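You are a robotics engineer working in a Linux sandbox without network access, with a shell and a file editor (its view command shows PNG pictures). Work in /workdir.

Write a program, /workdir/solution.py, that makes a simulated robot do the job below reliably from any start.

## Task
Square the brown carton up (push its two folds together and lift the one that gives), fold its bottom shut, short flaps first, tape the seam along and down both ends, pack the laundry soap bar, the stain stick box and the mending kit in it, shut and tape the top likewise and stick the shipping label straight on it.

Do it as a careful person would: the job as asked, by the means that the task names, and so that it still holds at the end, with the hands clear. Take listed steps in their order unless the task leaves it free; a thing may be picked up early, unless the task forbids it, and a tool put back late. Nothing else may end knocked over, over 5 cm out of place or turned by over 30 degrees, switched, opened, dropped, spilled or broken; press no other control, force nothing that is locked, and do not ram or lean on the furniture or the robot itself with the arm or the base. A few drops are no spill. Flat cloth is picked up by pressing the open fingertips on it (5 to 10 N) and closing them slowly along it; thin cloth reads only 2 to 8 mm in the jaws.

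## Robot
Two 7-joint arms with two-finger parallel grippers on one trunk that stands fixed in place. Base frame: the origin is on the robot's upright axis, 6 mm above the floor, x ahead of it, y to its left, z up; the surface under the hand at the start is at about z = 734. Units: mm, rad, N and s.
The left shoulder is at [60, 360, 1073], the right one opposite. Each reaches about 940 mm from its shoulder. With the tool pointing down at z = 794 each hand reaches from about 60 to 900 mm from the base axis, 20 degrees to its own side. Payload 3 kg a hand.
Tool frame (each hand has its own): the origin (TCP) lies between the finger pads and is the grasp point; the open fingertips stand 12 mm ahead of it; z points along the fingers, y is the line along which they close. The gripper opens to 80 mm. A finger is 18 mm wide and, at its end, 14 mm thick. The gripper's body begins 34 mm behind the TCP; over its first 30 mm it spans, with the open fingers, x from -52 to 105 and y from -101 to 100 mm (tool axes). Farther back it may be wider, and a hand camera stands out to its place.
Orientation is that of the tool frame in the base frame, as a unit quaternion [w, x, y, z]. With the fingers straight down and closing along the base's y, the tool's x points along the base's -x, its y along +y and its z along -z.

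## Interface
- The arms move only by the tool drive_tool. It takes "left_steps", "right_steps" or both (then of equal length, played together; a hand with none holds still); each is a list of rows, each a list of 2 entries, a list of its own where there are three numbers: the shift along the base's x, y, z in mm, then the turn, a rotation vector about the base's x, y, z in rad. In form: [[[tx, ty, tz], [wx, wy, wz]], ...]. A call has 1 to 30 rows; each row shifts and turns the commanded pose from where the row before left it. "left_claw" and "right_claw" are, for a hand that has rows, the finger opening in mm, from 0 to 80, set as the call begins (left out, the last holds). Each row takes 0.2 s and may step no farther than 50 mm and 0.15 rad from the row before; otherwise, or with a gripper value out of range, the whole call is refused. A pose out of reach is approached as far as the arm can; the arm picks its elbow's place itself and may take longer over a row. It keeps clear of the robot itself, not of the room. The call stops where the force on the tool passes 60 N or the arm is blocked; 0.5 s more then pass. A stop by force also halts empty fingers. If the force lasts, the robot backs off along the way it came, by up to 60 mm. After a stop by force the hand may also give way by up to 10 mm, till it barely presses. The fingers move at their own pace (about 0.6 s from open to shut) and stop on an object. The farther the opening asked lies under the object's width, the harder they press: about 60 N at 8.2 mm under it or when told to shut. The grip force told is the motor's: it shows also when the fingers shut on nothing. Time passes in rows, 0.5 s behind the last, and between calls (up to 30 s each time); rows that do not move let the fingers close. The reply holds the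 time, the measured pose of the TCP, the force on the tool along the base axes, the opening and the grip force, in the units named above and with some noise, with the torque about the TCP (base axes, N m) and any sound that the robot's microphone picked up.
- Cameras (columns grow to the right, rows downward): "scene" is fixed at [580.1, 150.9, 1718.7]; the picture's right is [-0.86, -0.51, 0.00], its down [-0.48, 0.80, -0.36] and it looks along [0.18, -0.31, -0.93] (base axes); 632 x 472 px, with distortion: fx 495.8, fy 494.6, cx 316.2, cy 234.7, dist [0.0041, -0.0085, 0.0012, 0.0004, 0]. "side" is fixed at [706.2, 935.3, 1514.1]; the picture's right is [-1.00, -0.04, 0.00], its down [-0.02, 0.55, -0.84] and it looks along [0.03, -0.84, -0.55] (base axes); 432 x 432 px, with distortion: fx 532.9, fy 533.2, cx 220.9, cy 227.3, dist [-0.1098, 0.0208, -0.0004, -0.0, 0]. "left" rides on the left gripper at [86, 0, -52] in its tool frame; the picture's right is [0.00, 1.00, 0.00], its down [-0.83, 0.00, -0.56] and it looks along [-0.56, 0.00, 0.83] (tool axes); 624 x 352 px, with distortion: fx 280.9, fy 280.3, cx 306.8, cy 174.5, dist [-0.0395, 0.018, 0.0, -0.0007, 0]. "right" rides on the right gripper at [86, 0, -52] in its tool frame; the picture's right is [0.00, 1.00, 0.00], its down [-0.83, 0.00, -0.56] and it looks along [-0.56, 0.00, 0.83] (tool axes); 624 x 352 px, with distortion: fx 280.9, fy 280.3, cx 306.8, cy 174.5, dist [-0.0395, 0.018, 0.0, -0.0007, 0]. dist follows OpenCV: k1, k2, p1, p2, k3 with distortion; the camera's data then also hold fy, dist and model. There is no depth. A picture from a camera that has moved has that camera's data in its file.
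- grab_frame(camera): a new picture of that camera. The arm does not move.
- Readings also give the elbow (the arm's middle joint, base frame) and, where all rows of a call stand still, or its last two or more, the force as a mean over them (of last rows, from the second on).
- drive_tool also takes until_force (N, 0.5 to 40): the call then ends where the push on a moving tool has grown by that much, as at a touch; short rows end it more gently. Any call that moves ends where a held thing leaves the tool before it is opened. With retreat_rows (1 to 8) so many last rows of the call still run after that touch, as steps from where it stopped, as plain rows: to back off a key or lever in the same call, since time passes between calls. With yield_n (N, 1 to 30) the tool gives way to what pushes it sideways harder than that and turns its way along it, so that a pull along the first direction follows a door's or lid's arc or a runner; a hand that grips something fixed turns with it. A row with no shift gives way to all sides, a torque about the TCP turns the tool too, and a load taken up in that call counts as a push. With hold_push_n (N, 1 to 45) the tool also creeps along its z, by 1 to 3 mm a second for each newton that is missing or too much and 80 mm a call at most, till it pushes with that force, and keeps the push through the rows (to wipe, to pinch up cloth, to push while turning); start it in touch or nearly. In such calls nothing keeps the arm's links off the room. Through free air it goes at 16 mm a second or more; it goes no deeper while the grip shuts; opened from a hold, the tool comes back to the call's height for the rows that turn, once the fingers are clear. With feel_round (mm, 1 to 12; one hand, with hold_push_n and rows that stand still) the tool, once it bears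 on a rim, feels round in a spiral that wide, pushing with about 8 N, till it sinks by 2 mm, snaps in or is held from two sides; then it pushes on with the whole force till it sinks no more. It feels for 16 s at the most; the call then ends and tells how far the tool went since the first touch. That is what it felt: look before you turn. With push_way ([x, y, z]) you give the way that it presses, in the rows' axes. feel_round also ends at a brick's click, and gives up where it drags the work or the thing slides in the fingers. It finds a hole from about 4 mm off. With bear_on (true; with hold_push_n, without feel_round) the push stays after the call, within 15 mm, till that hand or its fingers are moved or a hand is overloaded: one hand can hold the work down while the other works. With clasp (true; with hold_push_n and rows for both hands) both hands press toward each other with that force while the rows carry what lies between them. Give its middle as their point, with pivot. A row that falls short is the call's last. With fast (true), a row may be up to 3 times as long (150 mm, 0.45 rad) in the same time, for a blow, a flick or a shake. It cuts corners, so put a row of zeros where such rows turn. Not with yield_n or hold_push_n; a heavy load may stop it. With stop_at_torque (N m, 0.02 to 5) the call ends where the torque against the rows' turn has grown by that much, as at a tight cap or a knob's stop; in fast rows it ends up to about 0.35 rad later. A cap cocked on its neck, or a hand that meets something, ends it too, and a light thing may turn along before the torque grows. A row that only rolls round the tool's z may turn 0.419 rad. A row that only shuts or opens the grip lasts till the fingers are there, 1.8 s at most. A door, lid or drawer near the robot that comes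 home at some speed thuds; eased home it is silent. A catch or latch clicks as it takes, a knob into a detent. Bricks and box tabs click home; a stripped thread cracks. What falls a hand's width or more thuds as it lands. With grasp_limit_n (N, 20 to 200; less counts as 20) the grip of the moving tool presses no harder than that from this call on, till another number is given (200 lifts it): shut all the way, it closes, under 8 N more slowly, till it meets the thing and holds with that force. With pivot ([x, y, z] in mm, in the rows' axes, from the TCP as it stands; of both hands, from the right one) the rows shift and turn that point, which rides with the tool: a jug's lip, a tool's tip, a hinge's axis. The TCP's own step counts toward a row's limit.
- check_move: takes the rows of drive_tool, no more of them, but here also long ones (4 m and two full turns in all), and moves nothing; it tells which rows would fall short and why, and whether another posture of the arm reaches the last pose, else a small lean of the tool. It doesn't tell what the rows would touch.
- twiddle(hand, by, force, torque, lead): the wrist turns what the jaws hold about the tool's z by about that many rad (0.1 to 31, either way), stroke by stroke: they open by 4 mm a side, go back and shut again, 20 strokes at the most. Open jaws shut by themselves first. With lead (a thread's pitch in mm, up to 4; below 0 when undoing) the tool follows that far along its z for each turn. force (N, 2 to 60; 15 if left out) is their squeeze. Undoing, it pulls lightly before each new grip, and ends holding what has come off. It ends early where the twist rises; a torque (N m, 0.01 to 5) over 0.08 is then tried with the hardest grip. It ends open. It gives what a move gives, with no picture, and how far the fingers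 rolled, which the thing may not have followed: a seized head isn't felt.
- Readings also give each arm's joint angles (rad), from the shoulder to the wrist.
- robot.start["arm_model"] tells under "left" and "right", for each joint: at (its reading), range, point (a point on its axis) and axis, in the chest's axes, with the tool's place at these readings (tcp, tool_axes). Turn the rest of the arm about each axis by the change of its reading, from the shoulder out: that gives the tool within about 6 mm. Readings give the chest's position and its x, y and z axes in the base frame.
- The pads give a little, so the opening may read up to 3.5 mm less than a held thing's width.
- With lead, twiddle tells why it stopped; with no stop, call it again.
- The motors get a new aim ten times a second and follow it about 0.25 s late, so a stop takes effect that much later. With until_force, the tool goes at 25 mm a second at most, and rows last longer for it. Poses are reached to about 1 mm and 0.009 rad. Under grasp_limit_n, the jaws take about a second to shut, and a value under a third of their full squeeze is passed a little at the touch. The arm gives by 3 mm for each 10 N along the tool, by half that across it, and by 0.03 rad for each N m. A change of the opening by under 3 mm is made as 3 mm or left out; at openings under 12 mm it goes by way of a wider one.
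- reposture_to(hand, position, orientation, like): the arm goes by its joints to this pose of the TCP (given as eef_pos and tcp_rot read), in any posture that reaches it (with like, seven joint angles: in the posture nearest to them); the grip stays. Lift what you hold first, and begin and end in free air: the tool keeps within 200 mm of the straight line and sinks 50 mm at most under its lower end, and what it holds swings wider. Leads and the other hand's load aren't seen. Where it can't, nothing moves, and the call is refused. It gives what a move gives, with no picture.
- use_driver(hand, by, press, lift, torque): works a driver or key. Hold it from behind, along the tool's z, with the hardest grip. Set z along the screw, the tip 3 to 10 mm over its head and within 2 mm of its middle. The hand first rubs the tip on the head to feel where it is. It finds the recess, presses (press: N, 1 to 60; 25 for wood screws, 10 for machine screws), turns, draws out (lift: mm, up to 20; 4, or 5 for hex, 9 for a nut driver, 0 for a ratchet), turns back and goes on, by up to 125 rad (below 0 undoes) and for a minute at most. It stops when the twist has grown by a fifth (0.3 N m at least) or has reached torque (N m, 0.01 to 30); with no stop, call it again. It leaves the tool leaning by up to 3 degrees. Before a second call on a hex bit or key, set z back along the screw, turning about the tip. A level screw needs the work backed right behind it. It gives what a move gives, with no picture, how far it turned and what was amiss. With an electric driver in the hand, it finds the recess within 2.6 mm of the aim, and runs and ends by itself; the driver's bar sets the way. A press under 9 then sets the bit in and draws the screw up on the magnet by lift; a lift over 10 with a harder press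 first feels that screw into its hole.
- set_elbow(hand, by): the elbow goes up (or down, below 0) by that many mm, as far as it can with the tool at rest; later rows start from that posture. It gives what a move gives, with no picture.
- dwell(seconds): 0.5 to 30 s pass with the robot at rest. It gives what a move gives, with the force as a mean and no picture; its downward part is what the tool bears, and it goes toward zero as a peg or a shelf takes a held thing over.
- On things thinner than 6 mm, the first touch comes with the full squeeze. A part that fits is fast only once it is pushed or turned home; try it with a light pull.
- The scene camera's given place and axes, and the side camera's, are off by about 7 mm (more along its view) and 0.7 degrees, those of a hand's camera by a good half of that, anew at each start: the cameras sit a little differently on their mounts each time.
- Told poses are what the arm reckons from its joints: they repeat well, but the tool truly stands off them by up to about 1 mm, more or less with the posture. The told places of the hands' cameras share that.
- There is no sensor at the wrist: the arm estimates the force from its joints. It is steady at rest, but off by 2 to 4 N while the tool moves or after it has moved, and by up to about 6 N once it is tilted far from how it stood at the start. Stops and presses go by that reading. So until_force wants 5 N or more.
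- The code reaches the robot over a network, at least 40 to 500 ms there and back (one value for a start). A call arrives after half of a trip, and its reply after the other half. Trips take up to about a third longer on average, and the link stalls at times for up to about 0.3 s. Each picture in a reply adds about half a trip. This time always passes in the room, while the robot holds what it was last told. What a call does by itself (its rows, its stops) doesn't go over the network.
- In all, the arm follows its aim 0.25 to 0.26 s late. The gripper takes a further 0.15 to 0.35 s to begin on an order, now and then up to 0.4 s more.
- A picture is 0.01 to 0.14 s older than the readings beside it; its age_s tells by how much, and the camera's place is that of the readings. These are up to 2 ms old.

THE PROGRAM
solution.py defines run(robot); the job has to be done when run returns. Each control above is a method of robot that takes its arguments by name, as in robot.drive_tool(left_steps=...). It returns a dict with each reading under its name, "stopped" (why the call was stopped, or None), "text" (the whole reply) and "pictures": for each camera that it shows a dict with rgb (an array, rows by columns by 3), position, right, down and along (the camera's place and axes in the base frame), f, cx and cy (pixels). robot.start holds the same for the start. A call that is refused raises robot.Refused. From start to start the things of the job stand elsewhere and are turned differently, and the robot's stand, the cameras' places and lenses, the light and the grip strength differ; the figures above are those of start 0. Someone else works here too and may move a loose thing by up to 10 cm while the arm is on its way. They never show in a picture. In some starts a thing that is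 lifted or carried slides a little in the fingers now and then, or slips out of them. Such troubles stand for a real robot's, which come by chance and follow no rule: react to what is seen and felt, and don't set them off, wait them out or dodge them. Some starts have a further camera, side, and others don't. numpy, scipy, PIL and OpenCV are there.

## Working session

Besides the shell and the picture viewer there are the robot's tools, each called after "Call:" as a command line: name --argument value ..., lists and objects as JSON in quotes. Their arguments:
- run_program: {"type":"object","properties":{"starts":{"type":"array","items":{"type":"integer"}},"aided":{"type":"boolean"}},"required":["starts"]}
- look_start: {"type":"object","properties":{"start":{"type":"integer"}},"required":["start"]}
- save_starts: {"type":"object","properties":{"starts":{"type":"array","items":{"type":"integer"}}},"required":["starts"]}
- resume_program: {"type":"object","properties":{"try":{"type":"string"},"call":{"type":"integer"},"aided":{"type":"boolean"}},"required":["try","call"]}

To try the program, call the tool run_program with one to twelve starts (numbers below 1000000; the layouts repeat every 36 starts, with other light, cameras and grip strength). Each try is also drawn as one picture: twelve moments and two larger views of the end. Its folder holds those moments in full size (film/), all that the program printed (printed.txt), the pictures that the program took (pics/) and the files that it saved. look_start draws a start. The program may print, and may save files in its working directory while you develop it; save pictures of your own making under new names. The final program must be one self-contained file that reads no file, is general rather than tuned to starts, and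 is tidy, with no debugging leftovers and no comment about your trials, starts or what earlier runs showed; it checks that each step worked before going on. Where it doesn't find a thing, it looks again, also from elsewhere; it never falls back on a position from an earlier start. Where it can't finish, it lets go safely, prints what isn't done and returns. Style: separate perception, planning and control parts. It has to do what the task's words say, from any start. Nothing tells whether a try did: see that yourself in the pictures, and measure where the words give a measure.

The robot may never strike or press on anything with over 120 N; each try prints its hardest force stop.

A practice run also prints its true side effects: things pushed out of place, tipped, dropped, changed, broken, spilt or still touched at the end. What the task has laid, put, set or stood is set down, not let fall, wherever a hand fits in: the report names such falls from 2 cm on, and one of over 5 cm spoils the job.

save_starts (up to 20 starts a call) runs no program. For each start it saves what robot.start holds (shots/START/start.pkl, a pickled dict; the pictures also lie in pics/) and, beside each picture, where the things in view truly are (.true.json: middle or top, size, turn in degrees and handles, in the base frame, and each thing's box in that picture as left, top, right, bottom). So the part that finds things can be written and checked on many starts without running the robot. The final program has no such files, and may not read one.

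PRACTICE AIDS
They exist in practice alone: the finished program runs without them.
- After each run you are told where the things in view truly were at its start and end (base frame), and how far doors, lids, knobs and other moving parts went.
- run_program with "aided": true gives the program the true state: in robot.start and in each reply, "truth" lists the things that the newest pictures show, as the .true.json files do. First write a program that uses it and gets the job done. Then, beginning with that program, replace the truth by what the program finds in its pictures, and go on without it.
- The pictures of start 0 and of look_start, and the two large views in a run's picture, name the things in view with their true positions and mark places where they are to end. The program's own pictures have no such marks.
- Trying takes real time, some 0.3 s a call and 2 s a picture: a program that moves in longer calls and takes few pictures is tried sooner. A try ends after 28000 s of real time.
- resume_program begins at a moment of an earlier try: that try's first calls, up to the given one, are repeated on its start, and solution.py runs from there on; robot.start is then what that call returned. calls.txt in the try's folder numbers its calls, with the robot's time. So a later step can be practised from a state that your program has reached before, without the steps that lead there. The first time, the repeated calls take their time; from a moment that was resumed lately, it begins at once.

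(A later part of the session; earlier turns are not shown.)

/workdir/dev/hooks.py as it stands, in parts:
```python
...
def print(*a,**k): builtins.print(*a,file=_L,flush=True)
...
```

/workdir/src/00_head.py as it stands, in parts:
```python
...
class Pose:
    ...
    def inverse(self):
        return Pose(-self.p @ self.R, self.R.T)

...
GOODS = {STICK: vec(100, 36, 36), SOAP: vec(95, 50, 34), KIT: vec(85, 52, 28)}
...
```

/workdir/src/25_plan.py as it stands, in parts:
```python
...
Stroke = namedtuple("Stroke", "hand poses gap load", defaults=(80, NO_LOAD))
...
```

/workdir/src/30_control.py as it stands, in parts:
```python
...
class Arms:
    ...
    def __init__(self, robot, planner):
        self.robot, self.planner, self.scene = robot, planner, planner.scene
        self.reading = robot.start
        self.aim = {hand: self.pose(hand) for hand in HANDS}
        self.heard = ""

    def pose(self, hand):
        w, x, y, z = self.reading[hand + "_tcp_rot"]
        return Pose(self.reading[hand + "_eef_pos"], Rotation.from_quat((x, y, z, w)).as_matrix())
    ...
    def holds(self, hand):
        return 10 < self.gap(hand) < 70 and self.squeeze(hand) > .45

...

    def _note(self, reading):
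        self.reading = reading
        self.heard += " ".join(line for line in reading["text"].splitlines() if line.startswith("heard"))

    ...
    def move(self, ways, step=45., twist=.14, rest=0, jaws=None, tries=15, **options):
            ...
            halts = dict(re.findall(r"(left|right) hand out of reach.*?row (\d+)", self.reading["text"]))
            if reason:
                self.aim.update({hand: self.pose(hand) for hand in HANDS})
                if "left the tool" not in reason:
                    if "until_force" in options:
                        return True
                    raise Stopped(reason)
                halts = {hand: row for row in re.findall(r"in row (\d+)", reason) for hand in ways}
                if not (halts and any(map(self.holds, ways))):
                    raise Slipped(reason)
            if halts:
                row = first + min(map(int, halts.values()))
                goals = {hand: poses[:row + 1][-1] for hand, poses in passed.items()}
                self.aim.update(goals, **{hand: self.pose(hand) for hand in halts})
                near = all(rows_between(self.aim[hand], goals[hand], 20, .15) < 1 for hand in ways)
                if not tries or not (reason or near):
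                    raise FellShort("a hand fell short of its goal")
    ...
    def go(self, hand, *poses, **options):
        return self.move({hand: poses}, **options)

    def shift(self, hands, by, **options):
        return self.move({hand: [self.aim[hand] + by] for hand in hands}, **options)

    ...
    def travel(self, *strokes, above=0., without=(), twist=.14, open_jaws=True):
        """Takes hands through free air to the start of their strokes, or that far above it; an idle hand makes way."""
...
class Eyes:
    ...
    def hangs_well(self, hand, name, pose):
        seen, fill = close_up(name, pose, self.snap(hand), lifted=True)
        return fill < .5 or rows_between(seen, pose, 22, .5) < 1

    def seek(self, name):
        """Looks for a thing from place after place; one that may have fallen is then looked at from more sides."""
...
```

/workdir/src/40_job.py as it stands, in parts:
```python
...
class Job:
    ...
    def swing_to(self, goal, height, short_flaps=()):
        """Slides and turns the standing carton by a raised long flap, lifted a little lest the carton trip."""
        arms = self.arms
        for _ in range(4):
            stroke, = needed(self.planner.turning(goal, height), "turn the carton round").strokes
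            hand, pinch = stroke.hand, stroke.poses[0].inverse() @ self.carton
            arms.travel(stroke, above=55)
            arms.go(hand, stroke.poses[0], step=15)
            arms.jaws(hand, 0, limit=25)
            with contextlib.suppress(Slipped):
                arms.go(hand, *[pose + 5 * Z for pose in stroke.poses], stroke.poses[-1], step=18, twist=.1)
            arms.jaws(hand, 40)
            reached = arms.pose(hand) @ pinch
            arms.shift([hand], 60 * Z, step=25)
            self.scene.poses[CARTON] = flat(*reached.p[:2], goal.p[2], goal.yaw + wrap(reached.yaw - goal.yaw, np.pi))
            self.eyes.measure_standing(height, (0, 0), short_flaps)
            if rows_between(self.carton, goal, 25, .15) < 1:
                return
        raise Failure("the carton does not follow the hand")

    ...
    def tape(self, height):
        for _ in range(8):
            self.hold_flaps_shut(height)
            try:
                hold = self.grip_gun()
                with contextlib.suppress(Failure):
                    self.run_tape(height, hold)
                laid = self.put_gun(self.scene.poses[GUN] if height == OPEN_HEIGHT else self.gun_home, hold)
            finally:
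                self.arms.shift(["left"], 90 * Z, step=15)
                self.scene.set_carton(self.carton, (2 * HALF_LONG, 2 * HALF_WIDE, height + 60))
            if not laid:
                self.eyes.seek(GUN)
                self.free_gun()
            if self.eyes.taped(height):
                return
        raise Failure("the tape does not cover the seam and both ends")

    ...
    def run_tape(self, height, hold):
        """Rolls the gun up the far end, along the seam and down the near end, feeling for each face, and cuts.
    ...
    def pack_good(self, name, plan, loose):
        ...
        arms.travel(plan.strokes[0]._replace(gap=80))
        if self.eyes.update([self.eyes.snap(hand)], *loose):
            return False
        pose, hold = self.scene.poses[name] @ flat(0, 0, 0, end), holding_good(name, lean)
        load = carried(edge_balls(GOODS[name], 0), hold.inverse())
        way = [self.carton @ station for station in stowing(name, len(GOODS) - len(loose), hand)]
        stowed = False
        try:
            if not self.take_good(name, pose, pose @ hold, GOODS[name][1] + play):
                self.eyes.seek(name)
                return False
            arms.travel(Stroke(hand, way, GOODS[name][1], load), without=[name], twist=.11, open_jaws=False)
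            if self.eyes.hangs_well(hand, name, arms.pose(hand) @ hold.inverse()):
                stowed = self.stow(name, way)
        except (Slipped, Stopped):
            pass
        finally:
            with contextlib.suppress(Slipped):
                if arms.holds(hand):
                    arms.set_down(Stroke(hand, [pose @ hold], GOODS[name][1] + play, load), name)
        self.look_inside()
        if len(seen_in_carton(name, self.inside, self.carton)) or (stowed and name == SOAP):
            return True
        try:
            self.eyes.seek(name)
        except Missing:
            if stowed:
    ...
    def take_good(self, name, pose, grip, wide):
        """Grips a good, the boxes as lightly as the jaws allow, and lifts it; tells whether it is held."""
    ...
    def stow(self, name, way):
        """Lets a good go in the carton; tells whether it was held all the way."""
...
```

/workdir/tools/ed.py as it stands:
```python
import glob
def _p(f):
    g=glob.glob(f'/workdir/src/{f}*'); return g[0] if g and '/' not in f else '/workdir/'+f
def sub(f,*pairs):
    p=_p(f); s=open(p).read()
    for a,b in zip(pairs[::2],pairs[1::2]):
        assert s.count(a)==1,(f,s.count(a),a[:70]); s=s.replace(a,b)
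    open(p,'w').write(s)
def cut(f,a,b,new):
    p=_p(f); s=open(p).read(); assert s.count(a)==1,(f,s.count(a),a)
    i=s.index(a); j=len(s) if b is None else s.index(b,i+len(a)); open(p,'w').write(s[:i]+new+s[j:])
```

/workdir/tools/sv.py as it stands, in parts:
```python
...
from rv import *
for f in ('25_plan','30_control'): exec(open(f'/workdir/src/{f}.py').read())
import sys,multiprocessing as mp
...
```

Call:
run_program --starts '[2039,2048]' --aided true

```text
start 2039: the program ran to its end; ended at 1492 s after 623 calls; force stops 0; side effects: none; picture: runs/111_start2039/film.png
truly, at the start (base frame, mm): brown carton middle [722.0, -29.0, 749.0], turned -89.0 degrees; laundry soap bar middle [685.0, 180.0, 764.0], turned 99.0 degrees; brown carton inside top [677.0, -30.0, 836.0], turned -89.0 degrees; stain stick box middle [727.0, 282.0, 765.0], turned 25.0 degrees; mending kit middle [770.0, 171.0, 761.0], turned -107.0 degrees; shipping label middle [902.0, 271.0, 822.0], turned -90.0 degrees; brown carton back bottom flap middle [631.0, -201.0, 759.0], turned to 0.0 degrees (shut 90.0, open 0.0); brown carton front bottom flap middle [628.0, -31.0, 749.0], turned to 0.0 degrees (shut 90.0, open 0.0); brown carton left bottom flap middle [631.0, 4.0, 756.0], turned to 0.0 degrees (shut 90.0, open 0.0); brown carton back wall middle [725.0, -199.0, 759.0], turned to 178.0 degrees (shut 90.0, open 0.0); brown carton left wall middle [721.0, 6.0, 756.0], turned to 2.0 degrees (shut 90.0, open 0.0); brown carton back top flap middle [819.0, -198.0, 759.0], turned to 0.0 degrees (shut 90.0, open 0.0); brown carton left top flap middle [811.0, 7.0, 756.0], turned to 0.0 degrees (shut 90.0, open 0.0); brown carton front top flap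 middle [816.0, -28.0, 749.0], turned to 0.0 degrees (shut 90.0, open 0.0)
truly, at the end (base frame, mm): brown carton middle [697.0, -179.0, 800.0], turned 164.0 degrees; laundry soap bar middle [738.0, -118.0, 770.0], turned -106.0 degrees; brown carton inside top [721.0, -96.0, 755.0], turned 164.0 degrees; stain stick box middle [689.0, -113.0, 771.0], turned -106.0 degrees; mending kit middle [715.0, -131.0, 802.0], turned -105.0 degrees; shipping label middle [728.0, -50.0, 852.0], turned -105.0 degrees
truly, parts that move: brown carton back bottom flap turns from 90 (shut) to 0 (open) degrees: 0 at the start, 0 to 90.4 on the way, 90 at the end; brown carton front bottom flap turns from 90 (shut) to 0 (open) degrees: 0 at the start, 0 to 90.4 on the way, 90 at the end; brown carton left bottom flap turns from 90 (shut) to 0 (open) degrees: 0 at the start, 0 to 153.2 on the way, 89.7 at the end; brown carton back wall turns from 90 (shut) to 0 (open) degrees: 178 at the start, 45 to 178 on the way, 90.9 at the end; brown carton left wall turns from 90 (shut) to 0 (open) degrees: 2 at the start, 2 to 135 on the way, 89.1 at the end; brown carton back top flap turns from 90 (shut) to 0 (open) degrees: 0 at the start, -0.5 to 90.3 on the way, 90.2 at the end; brown carton left top flap turns from 90 (shut) to 0 (open) degrees: 0 at the start, 0 to 150.5 on the way, 90.3 at the end; brown carton front top flap turns from 90 (shut) to 0 (open) degrees: 0 at the start, -0.2 to 90.3 on the way, 90.2 at the end
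ALL DONE sim 1492s real 1494s

start 2048: the program ran to its end; ended at 1264 s after 563 calls; force stops 0; side effects: none; picture: runs/111_start2048/film.png
truly, at the start (base frame, mm): brown carton middle [676.0, -125.0, 743.0], turned -88.0 degrees; laundry soap bar middle [586.0, 95.0, 758.0], turned 59.0 degrees; brown carton inside top [632.0, -127.0, 830.0], turned -88.0 degrees; stain stick box middle [613.0, 233.0, 759.0], turned 38.0 degrees; mending kit middle [719.0, 127.0, 755.0], turned -109.0 degrees; shipping label middle [872.0, 177.0, 816.0], turned -120.0 degrees; brown carton back wall middle [683.0, -295.0, 753.0], turned to 178.0 degrees (shut 90.0, open 0.0); brown carton back bottom flap middle [589.0, -298.0, 753.0], turned to 0.0 degrees (shut 90.0, open 0.0); brown carton front bottom flap middle [582.0, -128.0, 743.0], turned to 0.0 degrees (shut 90.0, open 0.0); brown carton left wall middle [675.0, -90.0, 750.0], turned to 2.0 degrees (shut 90.0, open 0.0); brown carton back top flap middle [776.0, -291.0, 753.0], turned to 0.0 degrees (shut 90.0, open 0.0); brown carton left bottom flap middle [585.0, -93.0, 750.0], turned to 0.0 degrees (shut 90.0, open 0.0); brown carton front top flap middle [770.0, -121.0, 743.0], turned to 0.0 degrees (shut 90.0, open 0.0); brown carton left top flap middle [765.0, -86.0, 750.0], turned to 0.0 degrees (shut 90.0, open 0.0); label feeder middle [895.0, 163.0, 779.0], turned -120.0 degrees; blue tape gun middle [728.0, -505.0, 770.0], turned 8.0 degrees
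truly, at the end (base frame, mm): brown carton middle [678.0, -141.0, 794.0], turned 170.0 degrees; laundry soap bar middle [712.0, -71.0, 764.0], turned 81.0 degrees; brown carton inside top [693.0, -56.0, 749.0], turned 170.0 degrees; stain stick box middle [663.0, -79.0, 765.0], turned 82.0 degrees; mending kit middle [679.0, -89.0, 796.0], turned 82.0 degrees; shipping label middle [696.0, -10.0, 846.0], turned -100.0 degrees
truly, parts that move: brown carton back wall turns from 90 (shut) to 0 (open) degrees: 178 at the start, 45 to 178 on the way, 92.1 at the end; brown carton back bottom flap turns from 90 (shut) to 0 (open) degrees: 0 at the start, 0 to 90.3 on the way, 90 at the end; brown carton front bottom flap turns from 90 (shut) to 0 (open) degrees: 0 at the start, 0 to 90.4 on the way, 90 at the end; brown carton left wall turns from 90 (shut) to 0 (open) degrees: 2 at the start, 2 to 135 on the way, 87.9 at the end; brown carton back top flap turns from 90 (shut) to 0 (open) degrees: 0 at the start, -0.1 to 90.4 on the way, 90.3 at the end; brown carton left bottom flap turns from 90 (shut) to 0 (open) degrees: 0 at the start, 0 to 150.4 on the way, 89.7 at the end; brown carton front top flap turns from 90 (shut) to 0 (open) degrees: 0 at the start, -0.2 to 90.4 on the way, 90.2 at the end; brown carton left top flap turns from 90 (shut) to 0 (open) degrees: 0 at the start, 0 to 147.7 on the way, 90 at the end
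ALL DONE sim 1264s real 1284s
```

View /workdir/runs/110_start2039/film.png

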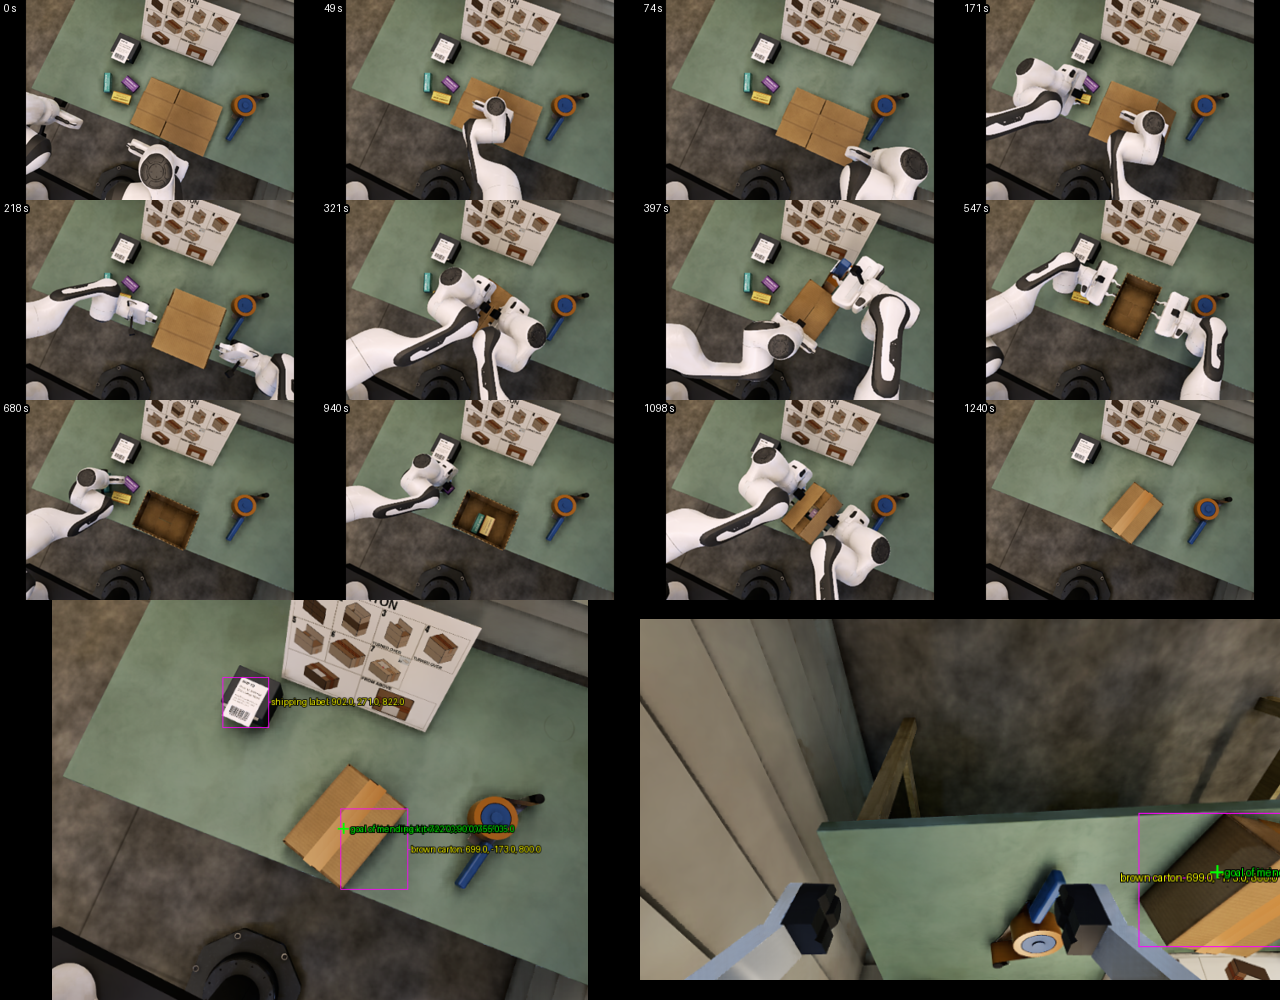

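```bash
cd /workdir && cat dev/hooks.py | head -90; grep -n '!!\|left the tool' runs/111_*/log.txt | cut -c1-200
```

```text
# ======== DEV ONLY ========
import re, builtins, pickle, sys, time, traceback, base64, zlib
np.set_printoptions(legacy="1.25",precision=2, suppress=True, linewidth=170)
_L=open('log.txt','w')
def print(*a,**k): builtins.print(*a,file=_L,flush=True)
def fm(v,n=0): return ','.join(f'{x:.{n}f}' for x in v)
def ps(p): return 'None' if p is None else f'{p.p[0]:.1f},{p.p[1]:.1f},{np.degrees(p.yaw):.1f}'
def _where():
    f=sys._getframe(2); names=[]
    while f and f.f_code.co_name!='run':
        if f.f_code.co_name not in ('move','go','shift','<lambda>','<listcomp>','call','wrapped'): names.append(f.f_code.co_name)
        f=f.f_back
    return '<'.join(names[:2])
def _truth(T):
    o=[]; a={}
    for t in T:
        n=t['name']
        if 'now' in t and n.startswith('brown'): a[''.join(w[0] for w in n.split()[2:4])]=t['now']
        elif not n.startswith('brown carton '): o.append(f"{n.split()[:2][-1][:5]}:{fm(t['centre'])}/{t['yaw']:.0f}"+(f"/t{t['tilt']:.0f}" if t.get('tilt',0)>2 else ''))
    return ' '.join(o)+' '+' '.join(f'{k}={a[k]:.0f}' for k in sorted(a,key=lambda k:k[1:]+k[0]) if abs(a[k])>1.5)
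class Spy:
    def __init__(s,robot,n): s.r=robot; s.n=n; s.start=robot.start; s.Refused=robot.Refused; s.job=None; s.t=0
    def __getattr__(s,name):
        def call(**k):
            w=_where()
            try: rep=getattr(s.r,name)(**k)
            except s.Refused as e: s.n+=1; print(f'[{s.n}] {w} {name} REFUSED',str(e)[:200]); raise
            s.n+=1
            if name=='grab_frame':
                p=rep['pictures'][k['camera']]; T=rep.get('truth') or []; T=T.get('things',T) if isinstance(T,dict) else T
                cv2.imwrite(f'v{s.n:03d}.png',p['rgb'][:,:,::-1]); h=k['camera']
                pickle.dump(dict({a:b for a,b in p.items() if a!='rgb'},truth=T,hand=h,where=w,gap=s.job.arms.gap(h) if h in HANDS else 0,state=_state(s.job)),open(f'v{s.n:03d}.pkl','wb'))
                print(f'[{s.n}] {w} PIC {h}',_truth(T)); return rep
            hs=[h for h in HANDS if h+'_steps' in k or k.get('hand')==h] or HANDS; s.t=rep['time']
            extra=[l for l in rep['text'].split('\n') if l and not l.startswith(('left_','right_','time','chest','stops so','hardest')) and 'joints allow' not in l]
            print(f"[{s.n}] {rep['time']:.0f}s {w}",name[:6] if name!='drive_tool' else '',*[f"|{h[0]} {fm(rep[h+'_eef_pos'])} F{fm(rep[h+'_force'])} g{rep[h+'_finger_gap']:.1f}"+(f"/{rep[h+'_grasp_force']:.1f}" if rep[h+'_grasp_force']>.4 else '')+(' q'+fm(rep[h+'_joint angles'],1)) for h in hs],*[e[:150] for e in extra])
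            if globals().get('WATCH') and re.search(WATCH,w):
                T=s.r.grab_frame(camera='scene').get('truth') or []; s.n+=1; print('      T',_truth(T.get('things',T) if isinstance(T,dict) else T))
            return rep
        return call
def _state(job):
    P=lambda p: None if p is None else (p.p.tolist(),p.R.tolist())
    sc=job.scene
    return dict(table=float(sc.table),top=None if sc.top is None else sc.top.tolist(),poses={n:P(p) for n,p in sc.poses.items()},shape=[[list(map(float,v)) for v in b] for b in sc.shapes[CARTON]],
                mounts={h:m.tolist() for h,m in job.eyes.mounts.items()},chroma={h:np.mean(m,0).tolist() for h,m in job.eyes.chromas.items() if m},aim={h:P(p) for h,p in job.arms.aim.items()},home=P(job.gun_home),packer=job.packer)
def _restore(job,d):
    P=lambda p: None if p is None else Pose(p[0],np.array(p[1]))
    sc=job.scene; sc.table=d['table']; sc.top=np.float32(d['top']); sc.poses={n:P(p) for n,p in d['poses'].items()}; sc.shapes[CARTON]=[tuple(map(np.array,b)) for b in d['shape']]
    for h in HANDS: job.eyes.mounts[h][:]=d['mounts'][h]; job.eyes.chromas[h]=[np.array(d['chroma'][h])]*3; job.arms.aim[h]=P(d['aim'][h])
    job.gun_home=P(d['home']); job.packer=d['packer']
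def _show(x):
    if isinstance(x,Pose): return ps(x)
    if isinstance(x,Plan): return _show(x.option)
    if isinstance(x,(tuple,list)): return '('+' '.join(map(_show,x[:6]))+')'
    if isinstance(x,float): return f'{x:.2f}'
    return str(x)
def _trace(owner,name):
    f=owner[name] if isinstance(owner,dict) else getattr(owner,name)
    def wrapped(*a,**k):
        t=time.process_time(); r=f(*a,**k); t=time.process_time()-t
        print('    ',name,*[x for x in a if isinstance(x,str)],'->',_show(r),f'{t:.0f}s' if t>2 else ''); return r
    owner.__setitem__(name,wrapped) if isinstance(owner,dict) else setattr(owner,name,wrapped)
for _n in TRACE:
    if _n in globals(): _trace(globals(),_n)
    else:
        for _c in (Planner,Job,Eyes):
            if hasattr(_c,_n): _trace(_c,_n)
def run(robot):
    spy=Spy(robot,RESUME['call'] if RESUME else 0)
    if RESUME: spy.start=dict(RESUME['start'],**robot.start)
    job=spy.job=Job(spy); steps=job.steps(); first=0; t0=time.time(); msg='ALL DONE'
    if RESUME: _restore(job,RESUME); first=RESUME['step']
    try:
        for k in range(first,min(len(steps),LAST+1)+1):
            pickle.dump(dict(_state(job),call=spy.n,step=k,start={'arm_model':spy.start['arm_model']}),open(f'state{k}.pkl','wb'))
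            if k>=len(steps) or k>LAST: break
            print(f'=== STEP {k} {steps[k][0]} call {spy.n} real {time.time()-t0:.0f}s cpu {time.process_time():.0f}s'); steps[k][1]()
        if LAST>=len(steps)-1: job.withdraw()
    except Exception as e:
        msg=f'FAILED step {k} call {spy.n}: {type(e).__name__} {str(e)[:150]}'; print(msg); print(''.join(traceback.format_exc().splitlines(True)[-12:]))
        print('AIM',{h:(job.arms.aim[h].p,job.arms.joints(h)) for h in HANDS})
    builtins.print(msg,f'sim {spy.t:.0f}s real {time.time()-t0:.0f}s')
_init=Failure.__init__
def _finit(self,*a): _init(self,*a); print('  !!',type(self).__name__,str(a[0])[:90] if a else '')
Failure.__init__=_finit
_cu=close_up
def close_up(name,pose,view,lifted):
    s,f=_cu(name,pose,view,lifted); d=pose.inverse()@s; print('     close_up',name[:5],'L' if lifted else '',fm(d.p),fm(np.degrees(rotvec(d.R))),f'{f:.2f}'); return s,f
runs/111_start2039/log.txt:937:[490] 1159s run_tape<tape  |r 830,-413,857 F0,1,-1 g0.0/22.8 q-0.1,0.8,0.0,1.5,-0.1,0.6,0.2 stopped in row 5 (right hand): the held thing left the tool; the commanded po
runs/111_start2039/log.txt:938:  !! Slipped stopped in row 5 (right hand): the held thing left the tool; the commanded pose is now the
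```

```bash
cd /workdir && awk '/STEP 10/,/STEP 11/' runs/111_start2048/log.txt | grep '^\[' | cut -c1-110 | sed -n 1,62p
```

```text
[454] 1014s _cross<travel  |l 604,-39,953 F0,1,2 g79.7 q0.4,0.4,0.3,1.9,-0.3,0.7,0.7 |r 381,-599,1071 F-0,-1,1
[455] 1016s travel<hold_flaps_shut  |l 604,-39,953 F0,1,2 g79.7 q0.4,0.4,0.3,1.9,-0.3,0.7,0.7 |r 380,-599,1071
[456] 1018s _reposture<swing_elbow repost |l 604,-38,953 F1,-0,-1 g79.7 q0.1,0.5,0.6,1.8,-0.5,0.8,0.8
[457] 1019s _reposture<swing_elbow repost |l 603,-39,954 F1,1,-2 g79.7 q-0.1,0.6,0.8,1.8,-0.7,0.8,0.9
[458] 1021s _reposture<swing_elbow repost |l 603,-39,954 F-2,-0,-2 g79.7 q-0.3,0.8,1.1,1.8,-1.0,1.0,1.0
[459] 1023s hold_flaps_shut<tape  |l 603,-40,872 F1,0,9 g79.6 q-0.2,0.9,1.0,1.8,-1.1,0.9,1.1
[460] 1025s hold_flaps_shut<tape  |l 603,-39,859 F-2,5,31 g79.0 q-0.2,0.9,1.0,1.8,-1.2,0.9,1.1
[461] 1029s _cross<travel  |r 688,-526,860 F-1,1,1 g56.0 q-0.1,0.5,-0.1,2.0,0.4,0.4,-0.7
[462] 1031s travel<grip_gun  |r 689,-527,860 F-1,-0,3 g56.0 q-0.1,0.5,-0.1,2.0,0.4,0.4,-0.7
[463] snap<grip_gun PIC right carto:677,-140,794/170/t90 soap:711,-70,764/80/t5 stick:662,-78,765/82/t7 kit:67
[464] 1033s grip_gun<tape  |r 691,-526,770 F-1,2,3 g56.0 q-0.2,0.7,-0.1,1.9,0.5,0.3,-0.8
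[465] 1035s jaws<grip_gun  |r 691,-526,770 F-1,0,2 g22.0/52.8 q-0.2,0.7,-0.1,1.9,0.5,0.3,-0.8
[466] 1036s run_tape<tape  |r 691,-526,859 F-1,1,-4 g22.0/53.0 q-0.1,0.5,-0.1,2.0,0.4,0.4,-0.7
[467] 1038s _reposture<swing_elbow repost |r 691,-528,860 F-1,1,-2 g22.0/52.8 q-0.4,0.5,0.1,2.0,0.1,0.4,-0.5
[468] 1044s _cross<travel  |r 761,-280,986 F0,1,-1 g22.0/52.3 q-0.4,0.7,0.3,1.6,1.2,1.2,0.9
[469] 1045s travel<run_tape  |r 761,-280,984 F-0,0,-1 g22.0/53.2 q-0.4,0.7,0.3,1.6,1.2,1.2,0.9
[470] 1046s _reposture<swing_elbow repost |r 762,-280,982 F-1,1,-1 g22.0/52.9 q-0.3,0.7,0.2,1.6,1.3,1.3,0.9
[471] 1050s roll<run_tape  |r 868,-88,991 F-0,1,0 g22.0/53.5 q0.0,1.1,0.2,0.9,1.3,1.1,1.2
[472] 1052s roll<roll_on_end  |r 855,-85,991 F1,1,-1 g22.0/53.4 q0.0,1.0,0.2,1.1,1.3,1.1,1.2
[473] 1053s roll<roll_on_end  |r 856,-85,991 F2,2,-0 g22.0/53.0 q0.0,1.0,0.2,1.0,1.3,1.1,1.2
[474] 1054s roll<roll_on_end  |r 856,-85,991 F3,1,-1 g22.0/53.1 q0.0,1.0,0.2,1.0,1.3,1.1,1.2 heard: rip
[475] 1058s roll<roll_on_end  |r 857,-86,1026 F7,-0,-0 g22.0/52.9 q0.0,1.0,0.2,1.0,1.3,1.1,1.2 heard: rip
[476] 1063s roll<run_tape  |r 804,-76,1061 F1,0,-1 g22.0/53.2 q0.0,0.7,0.3,1.4,1.4,1.0,1.0
[477] 1065s roll<run_tape  |r 802,-75,1044 F-1,2,10 g22.0/52.8 q0.0,0.7,0.3,1.4,1.4,1.0,0.9 heard: rip
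[478] 1068s roll<run_tape  |r 774,-70,1044 F3,0,10 g22.0/53.3 q-0.0,0.6,0.3,1.6,1.5,1.0,0.8 heard: rip
[479] 1073s run_tape<tape  |l 684,24,883 F0,1,1 g79.7 q-0.4,1.2,1.2,1.5,-1.0,1.1,-0.8
[480] 1075s run_tape<tape  |l 684,25,860 F-5,4,22 g79.4 q-0.4,1.3,1.2,1.5,-1.0,1.1,-0.8
[481] 1076s _reposture<swing_elbow repost |r 775,-70,1044 F0,2,13 g22.0/52.4 q0.1,0.6,0.2,1.6,1.5,1.0,0.8
[482] 1083s roll<run_tape  |r 520,-22,1029 F2,1,18 g22.3/53.1 q0.1,0.0,0.3,2.4,2.1,0.9,0.1 heard: rip, rip, ri
[483] 1084s roll<run_tape  |r 511,-21,1027 F2,2,15 g22.5/53.0 q0.1,0.0,0.3,2.5,2.1,0.9,0.0
[484] 1088s roll<run_tape  |r 452,-10,1007 F1,1,0 g22.0/52.8 q0.2,-0.1,0.4,2.6,2.3,0.9,-0.3
[485] 1094s roll<run_tape  |r 397,-0,932 F0,3,1 g22.0/52.8 q0.2,0.1,0.4,2.7,2.6,1.2,-1.1
[486] 1096s roll<roll_on_end  |r 402,-1,928 F-6,2,-0 g22.0/52.9 q0.2,0.1,0.4,2.7,2.6,1.2,-1.1 heard: rip
[487] 1099s roll<roll_on_end  |r 404,-1,893 F-6,3,3 g22.0/53.1 q0.2,0.3,0.4,2.7,2.5,1.2,-1.1 heard: rip, snap,
[488] 1104s roll<run_tape  |r 467,-13,952 F-5,3,-2 g22.1/53.5 q0.1,0.1,0.4,2.6,2.3,1.0,-0.4 heard: snap
[489] 1107s roll<run_tape  |r 448,-8,966 F0,2,-0 g22.1/52.4 q0.2,0.0,0.4,2.6,2.3,1.0,-0.3
[490] 1111s roll<run_tape  |r 561,-243,1000 F-1,2,-0 g22.1/52.4 q-0.2,0.1,0.1,2.4,1.6,1.3,0.3
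[491] 1117s _cross<travel  |r 689,-527,813 F-2,2,-1 g22.0/52.9 q-0.1,0.6,-0.1,2.0,0.4,0.3,-0.7
[492] 1118s travel<set_down  |r 689,-527,813 F-2,-1,-2 g22.0/53.0 q-0.1,0.6,-0.1,2.0,0.5,0.3,-0.8
[493] 1119s travel<set_down  |r 689,-527,821 F-0,0,-3 g22.0/53.0 q-0.1,0.6,-0.1,2.0,0.5,0.3,-0.8
[494] 1120s set_down<put_gun  |r 689,-527,784 F-0,1,-3 g22.0/52.7 q-0.2,0.7,-0.1,1.9,0.5,0.3,-0.8
[495] 1122s set_down<put_gun  |r 690,-528,770 F-1,2,1 g22.0/52.8 q-0.2,0.7,-0.0,1.9,0.5,0.3,-0.8
[496] 1123s jaws<set_down  |r 690,-528,770 F0,1,2 g56.0 q-0.2,0.7,-0.0,1.9,0.5,0.3,-0.8
[497] 1125s set_down<put_gun  |r 689,-528,860 F0,1,2 g56.0 q-0.1,0.5,-0.1,2.0,0.4,0.4,-0.7
[498] 1127s tape  |l 684,25,939 F0,-1,1 g79.7 q-0.4,1.2,1.3,1.5,-1.0,1.2,-0.8
[499] 1131s _cross<travel  |l 564,96,1103 F1,2,0 g79.7 q-1.0,0.7,1.7,2.0,-0.7,1.2,0.1 |r 564,-204,1104 F-2,1,2
[500] 1134s _reposture<_cross repost |l 564,96,1104 F1,-2,-0 g79.7 q0.1,-0.0,0.4,2.0,0.1,1.0,-0.4
[501] 1136s travel<look  |l 564,95,1104 F1,-0,-0 g79.7 q0.1,-0.0,0.4,2.0,0.1,1.0,-0.4 |r 565,-205,1104 F1,-0,1
[502] snap<look PIC left carto:678,-141,794/170/t90 soap:712,-71,764/81/t5 stick:663,-78,765/82/t7 kit:679,-88
[503] snap<look PIC right carto:678,-141,794/170/t90 soap:712,-71,764/81/t5 stick:663,-78,765/82/t7 kit:679,-8
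[504] 1140s _cross<travel  |l 381,458,1071 F1,-0,1 g79.7 q-0.3,-0.7,-0.0,2.7,-0.0,1.1,-0.3 |r 540,-27,944 F1,2
[505] 1142s travel<look  |l 380,459,1071 F2,0,1 g79.7 q-0.3,-0.7,-0.0,2.7,-0.0,1.1,-0.3 |r 539,-28,945 F1,0,1 
[506] snap<look PIC right carto:678,-141,794/170/t90 soap:712,-71,764/81/t5 stick:663,-78,765/82/t7 kit:679,-8
[507] 1148s _cross<travel  |r 819,-80,950 F-2,1,2 g79.9 q0.1,1.0,0.5,1.0,-0.6,1.1,-2.4
[508] 1149s travel<look  |r 819,-80,949 F-1,0,2 g79.9 q0.1,1.0,0.5,1.0,-0.6,1.1,-2.3
[509] 1150s travel<look  |r 819,-78,948 F-2,-2,1 g79.9 q0.1,1.0,0.5,1.0,-0.6,1.1,-2.3
[510] snap<look PIC right carto:678,-141,794/170/t90 soap:712,-71,764/81/t5 stick:663,-78,765/82/t7 kit:679,-8
```

```bash
cd /workdir && cat > /tmp/t4.py <<'EOF'
from ed import *
sub('30_control',
'''        self.heard = ""

    def pose(''','''        self.heard = ""
        self.laden = False

    def pose(''',
'''    def _note(self, reading):''','''    @contextlib.contextmanager
    def carrying(self):
        """What is done in here ends where the held thing leaves the fingers; other moves go on regardless."""
        before, self.laden = self.laden, True
        try:
            with contextlib.suppress(Slipped):
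                yield
        finally:
            self.laden = before

    def _note(self, reading):''',
'''                if not (halts and any(map(self.holds, ways))):''','''                if not halts or (self.laden and not any(map(self.holds, ways))):''')
s=open('/workdir/src/40_job.py').read()
import re
print(s.count('Slipped'))
sub('40_job',
'''            with contextlib.suppress(Slipped):
                arms.go(hand, *[pose + 5 * Z''','''            with arms.carrying():
                arms.go(hand, *[pose + 5 * Z''',
'''        with contextlib.suppress(Slipped):
            if self.arms.holds("right"):''','''        with self.arms.carrying():
            if self.arms.holds("right"):''',
'''        with contextlib.suppress(Slipped):
            self.arms.shift(["right"], 90 * Z, step=20)''','''        with self.arms.carrying():
            self.arms.shift(["right"], 90 * Z, step=20)''',
'''            with contextlib.suppress(Slipped):
                arms.go("right", *raising_way''','''            with arms.carrying():
                arms.go("right", *raising_way''',
'''                with contextlib.suppress(Failure):
                    self.run_tape(''','''                with contextlib.suppress(Failure), self.arms.carrying():
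                    self.run_tape(''',
'''            if not self.take_good(name, pose, pose @ hold, GOODS[name][1] + play):
                self.eyes.seek(name)
                return False
            arms.travel(Stroke(hand, way, GOODS[name][1], load), without=[name], twist=.11, open_jaws=False)
            if self.eyes.hangs_well(hand, name, arms.pose(hand) @ hold.inverse()):
                stowed = self.stow(name, way)
        except (Slipped, Stopped):
            pass
        finally:
            with contextlib.suppress(Slipped):
''','''            with contextlib.suppress(Stopped), arms.carrying():
                if not self.take_good(name, pose, pose @ hold, GOODS[name][1] + play):
                    self.eyes.seek(name)
                    return False
                arms.travel(Stroke(hand, way, GOODS[name][1], load), without=[name], twist=.11, open_jaws=False)
                if self.eyes.hangs_well(hand, name, arms.pose(hand) @ hold.inverse()):
                    stowed = self.stow(name, way)
        finally:
            with arms.carrying():
''',
'''            with contextlib.suppress(Slipped):
                arms.go(hand, *way[:-1]''','''            with arms.carrying():
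                arms.go(hand, *way[:-1]''',
'''            with contextlib.suppress(Slipped):
                arms.go("left", *peel[3:]''','''            with arms.carrying():
                arms.go("left", *peel[3:]''')
EOF
./py /tmp/t4.py; grep -n Slipped src/40_job.py; grep -B1 '!! Slipped' runs/{08,09,10,11}*/log.txt | grep 'run_tape\|set_down\|_cross' | grep '|r' | grep -v '|l' | sed 's/runs.//; s/.log.txt//' | cut -c1-85 | tail -50
```

```text
8
080_start18-[132] 393s travel<set_down  |r 667,-616,876 F1,2,3 g0.0/15.5 q-0.3,0.5,-0
080_start18-[277] 734s run_tape<tape  |r 651,-699,853 F-2,1,2 g0.0/15.4 q-0.6,0.6,0.0
080_start18-[333] 870s _cross<travel  |r 653,-714,1146 F1,0,3 g0.0/15.9 q-0.5,0.3,-0.
084_start18-[105] 322s run_tape<_r2  |r 664,-613,857 F-0,-0,1 g0.0/15.6 q-0.3,0.5,-0.
084_start18-[177] 446s travel<set_down  |r 660,-627,950 F1,2,2 g0.0/15.2 q-0.4,0.4,-0
087_start29-[120] 346s _cross<travel  |r 672,-591,880 F0,-1,-0 g0.0/24.6 q-0.0,0.5,-0
087_start29-[153] 412s run_tape<tape  |r 714,-651,852 F-1,-1,-2 g0.0/23.7 q-0.3,0.7,-
087_start29-[185] 478s run_tape<tape  |r 701,-690,852 F0,0,-1 g0.0/24.9 q-0.4,0.7,-0.
087_start29-[370] 865s _cross<travel  |r 591,-69,1012 F-1,-1,-0 g47.1 q0.8,0.2,-0.2,1
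087_start32-[106] 313s _cross<travel  |r 705,-487,909 F-2,1,2 g0.0/18.0 q-0.0,0.5,-0.
093_start53-[125] 374s roll<run_tape  |r 810,-311,1074 F-3,-2,-2 g0.0/30.4 q-0.3,0.8,
098_start53-[125] 373s roll<run_tape  |r 810,-311,1074 F-4,-2,-1 g0.0/30.5 q-0.3,0.8,
102_start68-[121] 368s run_tape<tape  |r 688,-527,855 F0,-1,0 g0.0/28.0 q0.0,0.6,-0.3
102_start70-[134] 401s run_tape<tape  |r 785,-500,852 F-0,1,-1 g0.0/39.4 q-0.1,0.8,-0
103_start73-[156] 466s _cross<travel  |r 584,-368,979 F2,-2,-1 g0.0/19.1 q-0.5,0.1,0.
103_start75-[295] 796s _cross<travel  |r 634,34,927 F1,1,0 g35.4 q0.1,0.8,0.7,1.3,-0.
103_start77-[271] 686s _cross<travel  |r 522,42,937 F-1,3,3 g47.3 q0.2,0.5,0.6,1.8,-0
103_start93-[155] 460s _cross<travel  |r 576,-550,964 F-0,1,-1 g0.0/27.1 q-0.7,0.3,0.
104_start83-[128] 376s _cross<travel  |r 649,-471,908 F0,-2,1 g0.0/31.1 q-0.4,0.3,0.1
108_start2017-[487] 1257s _cross<travel  |r 578,-303,913 F0,-0,0 g0.0/36.3 q-0.0,0.2,
108_start2018-[125] 346s run_tape<tape  |r 710,-505,840 F1,1,-1 g0.0/34.3 q0.0,0.6,-0
108_start2018-[161] 423s run_tape<tape  |r 708,-517,852 F0,-0,0 g0.0/28.6 q-0.2,0.6,-
108_start2025-[184] 549s set_down<put_gun  |r 742,-735,803 F-4,3,7 g0.0/16.8 q-0.4,1.
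109_start2028-[495] 1069s _cross<travel  |r 696,-576,980 F-1,1,1 g0.0/21.5 q-0.5,0.4,
109_start2028-[557] 1227s _cross<travel  |r 631,-453,896 F-1,-1,3 g0.0/31.9 q-0.2,0.4
109_start2031-[148] 429s _cross<travel  |r 649,-579,866 F-0,-0,0 g0.0/34.2 q-0.3,0.5,
109_start2033-[581] 1280s _cross<travel  |r 738,-642,993 F1,-1,-0 g0.0/20.2 q-0.6,0.6
109_start2033-[619] 1374s run_tape<tape  |r 853,-395,868 F0,-1,-0 g0.0/12.8 q-0.1,1.1
111_start2039-[490] 1159s run_tape<tape  |r 830,-413,857 F0,1,-1 g0.0/22.8 q-0.1,0.8,
```

```bash
cd /workdir && sed -n '278,343p' src/10_vision.py; cat tools/rv.py tools/st.py
```

```text
GUN_HANDLE = Part("blue", block((-153, -22), (-28, -8), (13, 45)))
GUN_ROLL = Part("roll", drum(*GUN_HUB[:2], 53.5, (5, 53)))
GUN_CORE = Part("blue", drum(*GUN_HUB[:2], 37, [GUN_HUB[2]]), True)
GUN_PARTS = [GUN_HANDLE, GUN_ROLL, GUN_CORE]
# What shows of the gun beside the plate on its underside.
GUN_UNDERSIDE = [Part("blue", block((-153, -42), (-28, -8), (13, 45))),
                 Part("roll", GUN_ROLL.corners[GUN_ROLL.corners[:, 1] > 19]),
                 Part("blue", GUN_CORE.corners[GUN_CORE.corners[:, 1] > 19][::-1] - 50 * Z, True)]
LABEL_PART = Part("label", block((-LABEL_LONG / 2, LABEL_LONG / 2), (-LABEL_WIDE / 2, LABEL_WIDE / 2), [0]))
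FEEDER_PARTS = [Part("label", LABEL_PART.corners + Z * FEEDER_HEIGHT),
                Part("feeder", block((-33, 85), (-60, 60), (0, FEEDER_HEIGHT)))]
PARTS = {CARTON: flat_carton_parts(), GUN: GUN_PARTS, LABEL: FEEDER_PARTS, **{name: good_parts(name) for name in GOODS}}


def lying(down, parts):
    """How a thing rests on the table with that direction of its own pointing down, and its parts as they then lie."""
    rotation = axes(-down, Z if down[0] == 1 else X).T
    lie = Pose(-Z * min((part.corners @ rotation[2]).min() for part in parts), rotation)
    return lie, [part.moved(lie) for part in parts]


# The ways in which a thing may lie after a fall; the gun on one of three edges, or upside down.
FALLEN = {SOAP: [lying(Y, PARTS[SOAP]), lying(X, PARTS[SOAP])],
          KIT: [lying(Y, PARTS[KIT]), lying(X, PARTS[KIT])],
          STICK: [lying(X, PARTS[STICK])],
          GUN: [lying(turn(Z * rad(edge)) @ X, GUN_PARTS + GUN_UNDERSIDE[2:]) for edge in (111, -97, 38)]
          + [lying(vec(-.06, 0, 1), GUN_UNDERSIDE)]}


def locate(parts, guesses, views, table, step=8., least=.45):
    """The pose on the table at which the parts match the views, or None."""
    def model(values):
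        return placed(parts, values, table)

    if not len(guesses):
        return None
    size = np.ptp(np.vstack([part.corners for part in parts]), axis=0).max()
    rough = search(model, guesses, (step, step, 2 * step / size), views)
    found = fit(model, rough, vec(15, 15, .2), views)
    if found.support < least or found.count < 14 or filled(model(found.values), views) < .15:
        return None
    return flat(found.values[0], found.values[1], table, found.values[2])


def guesses_at(points, anchor, yaws):
    """Poses at which a thing's point anchor lies at one of the points."""
    return [(*(point - turn(Z * yaw) @ anchor)[:2], yaw) for point in points for yaw in rad(yaws)]


def find_flat_carton(views, table):
    middles = [point for view in views for point in view.blobs("brown", table + 10, 2)]
    guesses = guesses_at(middles, Y * (LEFT_FOLD + RIGHT_FOLD) / 2, np.arange(-45, 46, 15))
    return locate(flat_carton_parts(), guesses, views, table, 20.)


# How a thing is looked for: its colours with their heights, the point of it that shows them, and its possible turns.
CLUES = {SOAP: ({"yellow": 20}, 0 * X, range(0, 180, 20)),
         STICK: ({"teal": 20}, 0 * X, range(0, 180, 20)),
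         KIT: ({"purple": 20}, 0 * X, range(0, 180, 20)),
         GUN: ({"blue": GUN_HUB[2]}, GUN_HUB, range(-180, 180, 6)),
         LABEL: ({"white": FEEDER_HEIGHT, "dark": 45}, 0 * X, range(-60, 61, 15))}


def sightings(views, colour, z, possible):
"""load views of a run"""
import sys,pickle,glob; sys.path[:0]=['/workdir/tools']
from mont import mont
for f in ('00_head','10_vision','20_poses'): exec(open(f'/workdir/src/{f}.py').read())
np.set_printoptions(precision=1,suppress=True,linewidth=170)
def rd(r): return sorted(glob.glob(f'/workdir/runs/{r}')+glob.glob(f'/workdir/runs/{r}*'))[0]
def view(r,n):
    d=pickle.load(open(f'{rd(r)}/v{n:03d}.pkl','rb')); d['rgb']=cv2.imread(f'{rd(r)}/v{n:03d}.png')[:,:,::-1]
    st=d['state']; h=d['hand']
    v=View(d,np.array(st['mounts'].get(h,np.zeros(6))),d['gap'],np.array(st['chroma'][h]) if h in st['chroma'] else table_chroma(d['rgb']))
    v.st=st; v.T={t['name']:t for t in d['truth']}; v.poses={n:Pose(p[0],np.array(p[1])) for n,p in st['poses'].items()}; v.hand=h; v.where=d['where']; return v
def img(v): return np.uint8(np.clip(v.raw*255,0,255))[:,:,::-1].copy()
def draw(v,models,im=None):
    if im is None: im=img(v)
    for parts in models:
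        w,s,n,st=silhouette(parts,v)
        for p in s: cv2.circle(im,tuple(np.int32(p*8)),6,(0,0,255),-1,cv2.LINE_AA,3)
    return im
def at(parts,P): return [Part(p.stuff,P(p.corners)) for p in parts]
"""planner on a saved state: sc,P=load('052_start0', 'state1' or 'v123')"""
import sys,pickle,glob,os; sys.path[:0]=['/workdir/tools']
for f in ('00_head','10_vision','20_poses','25_plan'): exec(open(f'/workdir/src/{f}.py').read())
np.set_printoptions(precision=2,suppress=True,linewidth=170)
WHY=int(os.environ.get('WHY',0)); exec(open('/workdir/dev/why.py').read())
def load(r,name):
    r=sorted(glob.glob(f'/workdir/runs/{r}')+glob.glob(f'/workdir/runs/{r}*'))[0]
    d=pickle.load(open(f'{r}/{name}.pkl','rb')); d=d.get('state',d)
    s0=pickle.load(open(sorted(glob.glob(f'{r}/state*.pkl'))[0],'rb'))
    P=lambda p: None if p is None else Pose(p[0],np.array(p[1]))
    sc=Scene(); sc.table=d['table']; sc.top=np.float32(d['top']); sc.poses={n:P(p) for n,p in d['poses'].items()}; sc.shapes[CARTON]=[tuple(map(np.array,b)) for b in d['shape']]
    pl=Planner(dict(s0['start'],**{'chest position':[0,-.1,1073.1],'chest axes':np.eye(3).tolist()}),sc); pl.aim={h:P(p) for h,p in d['aim'].items()}
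    return sc,pl
ps=lambda p:f'{p.p[0]:.0f},{p.p[1]:.0f},{np.degrees(p.yaw):.0f}'
```

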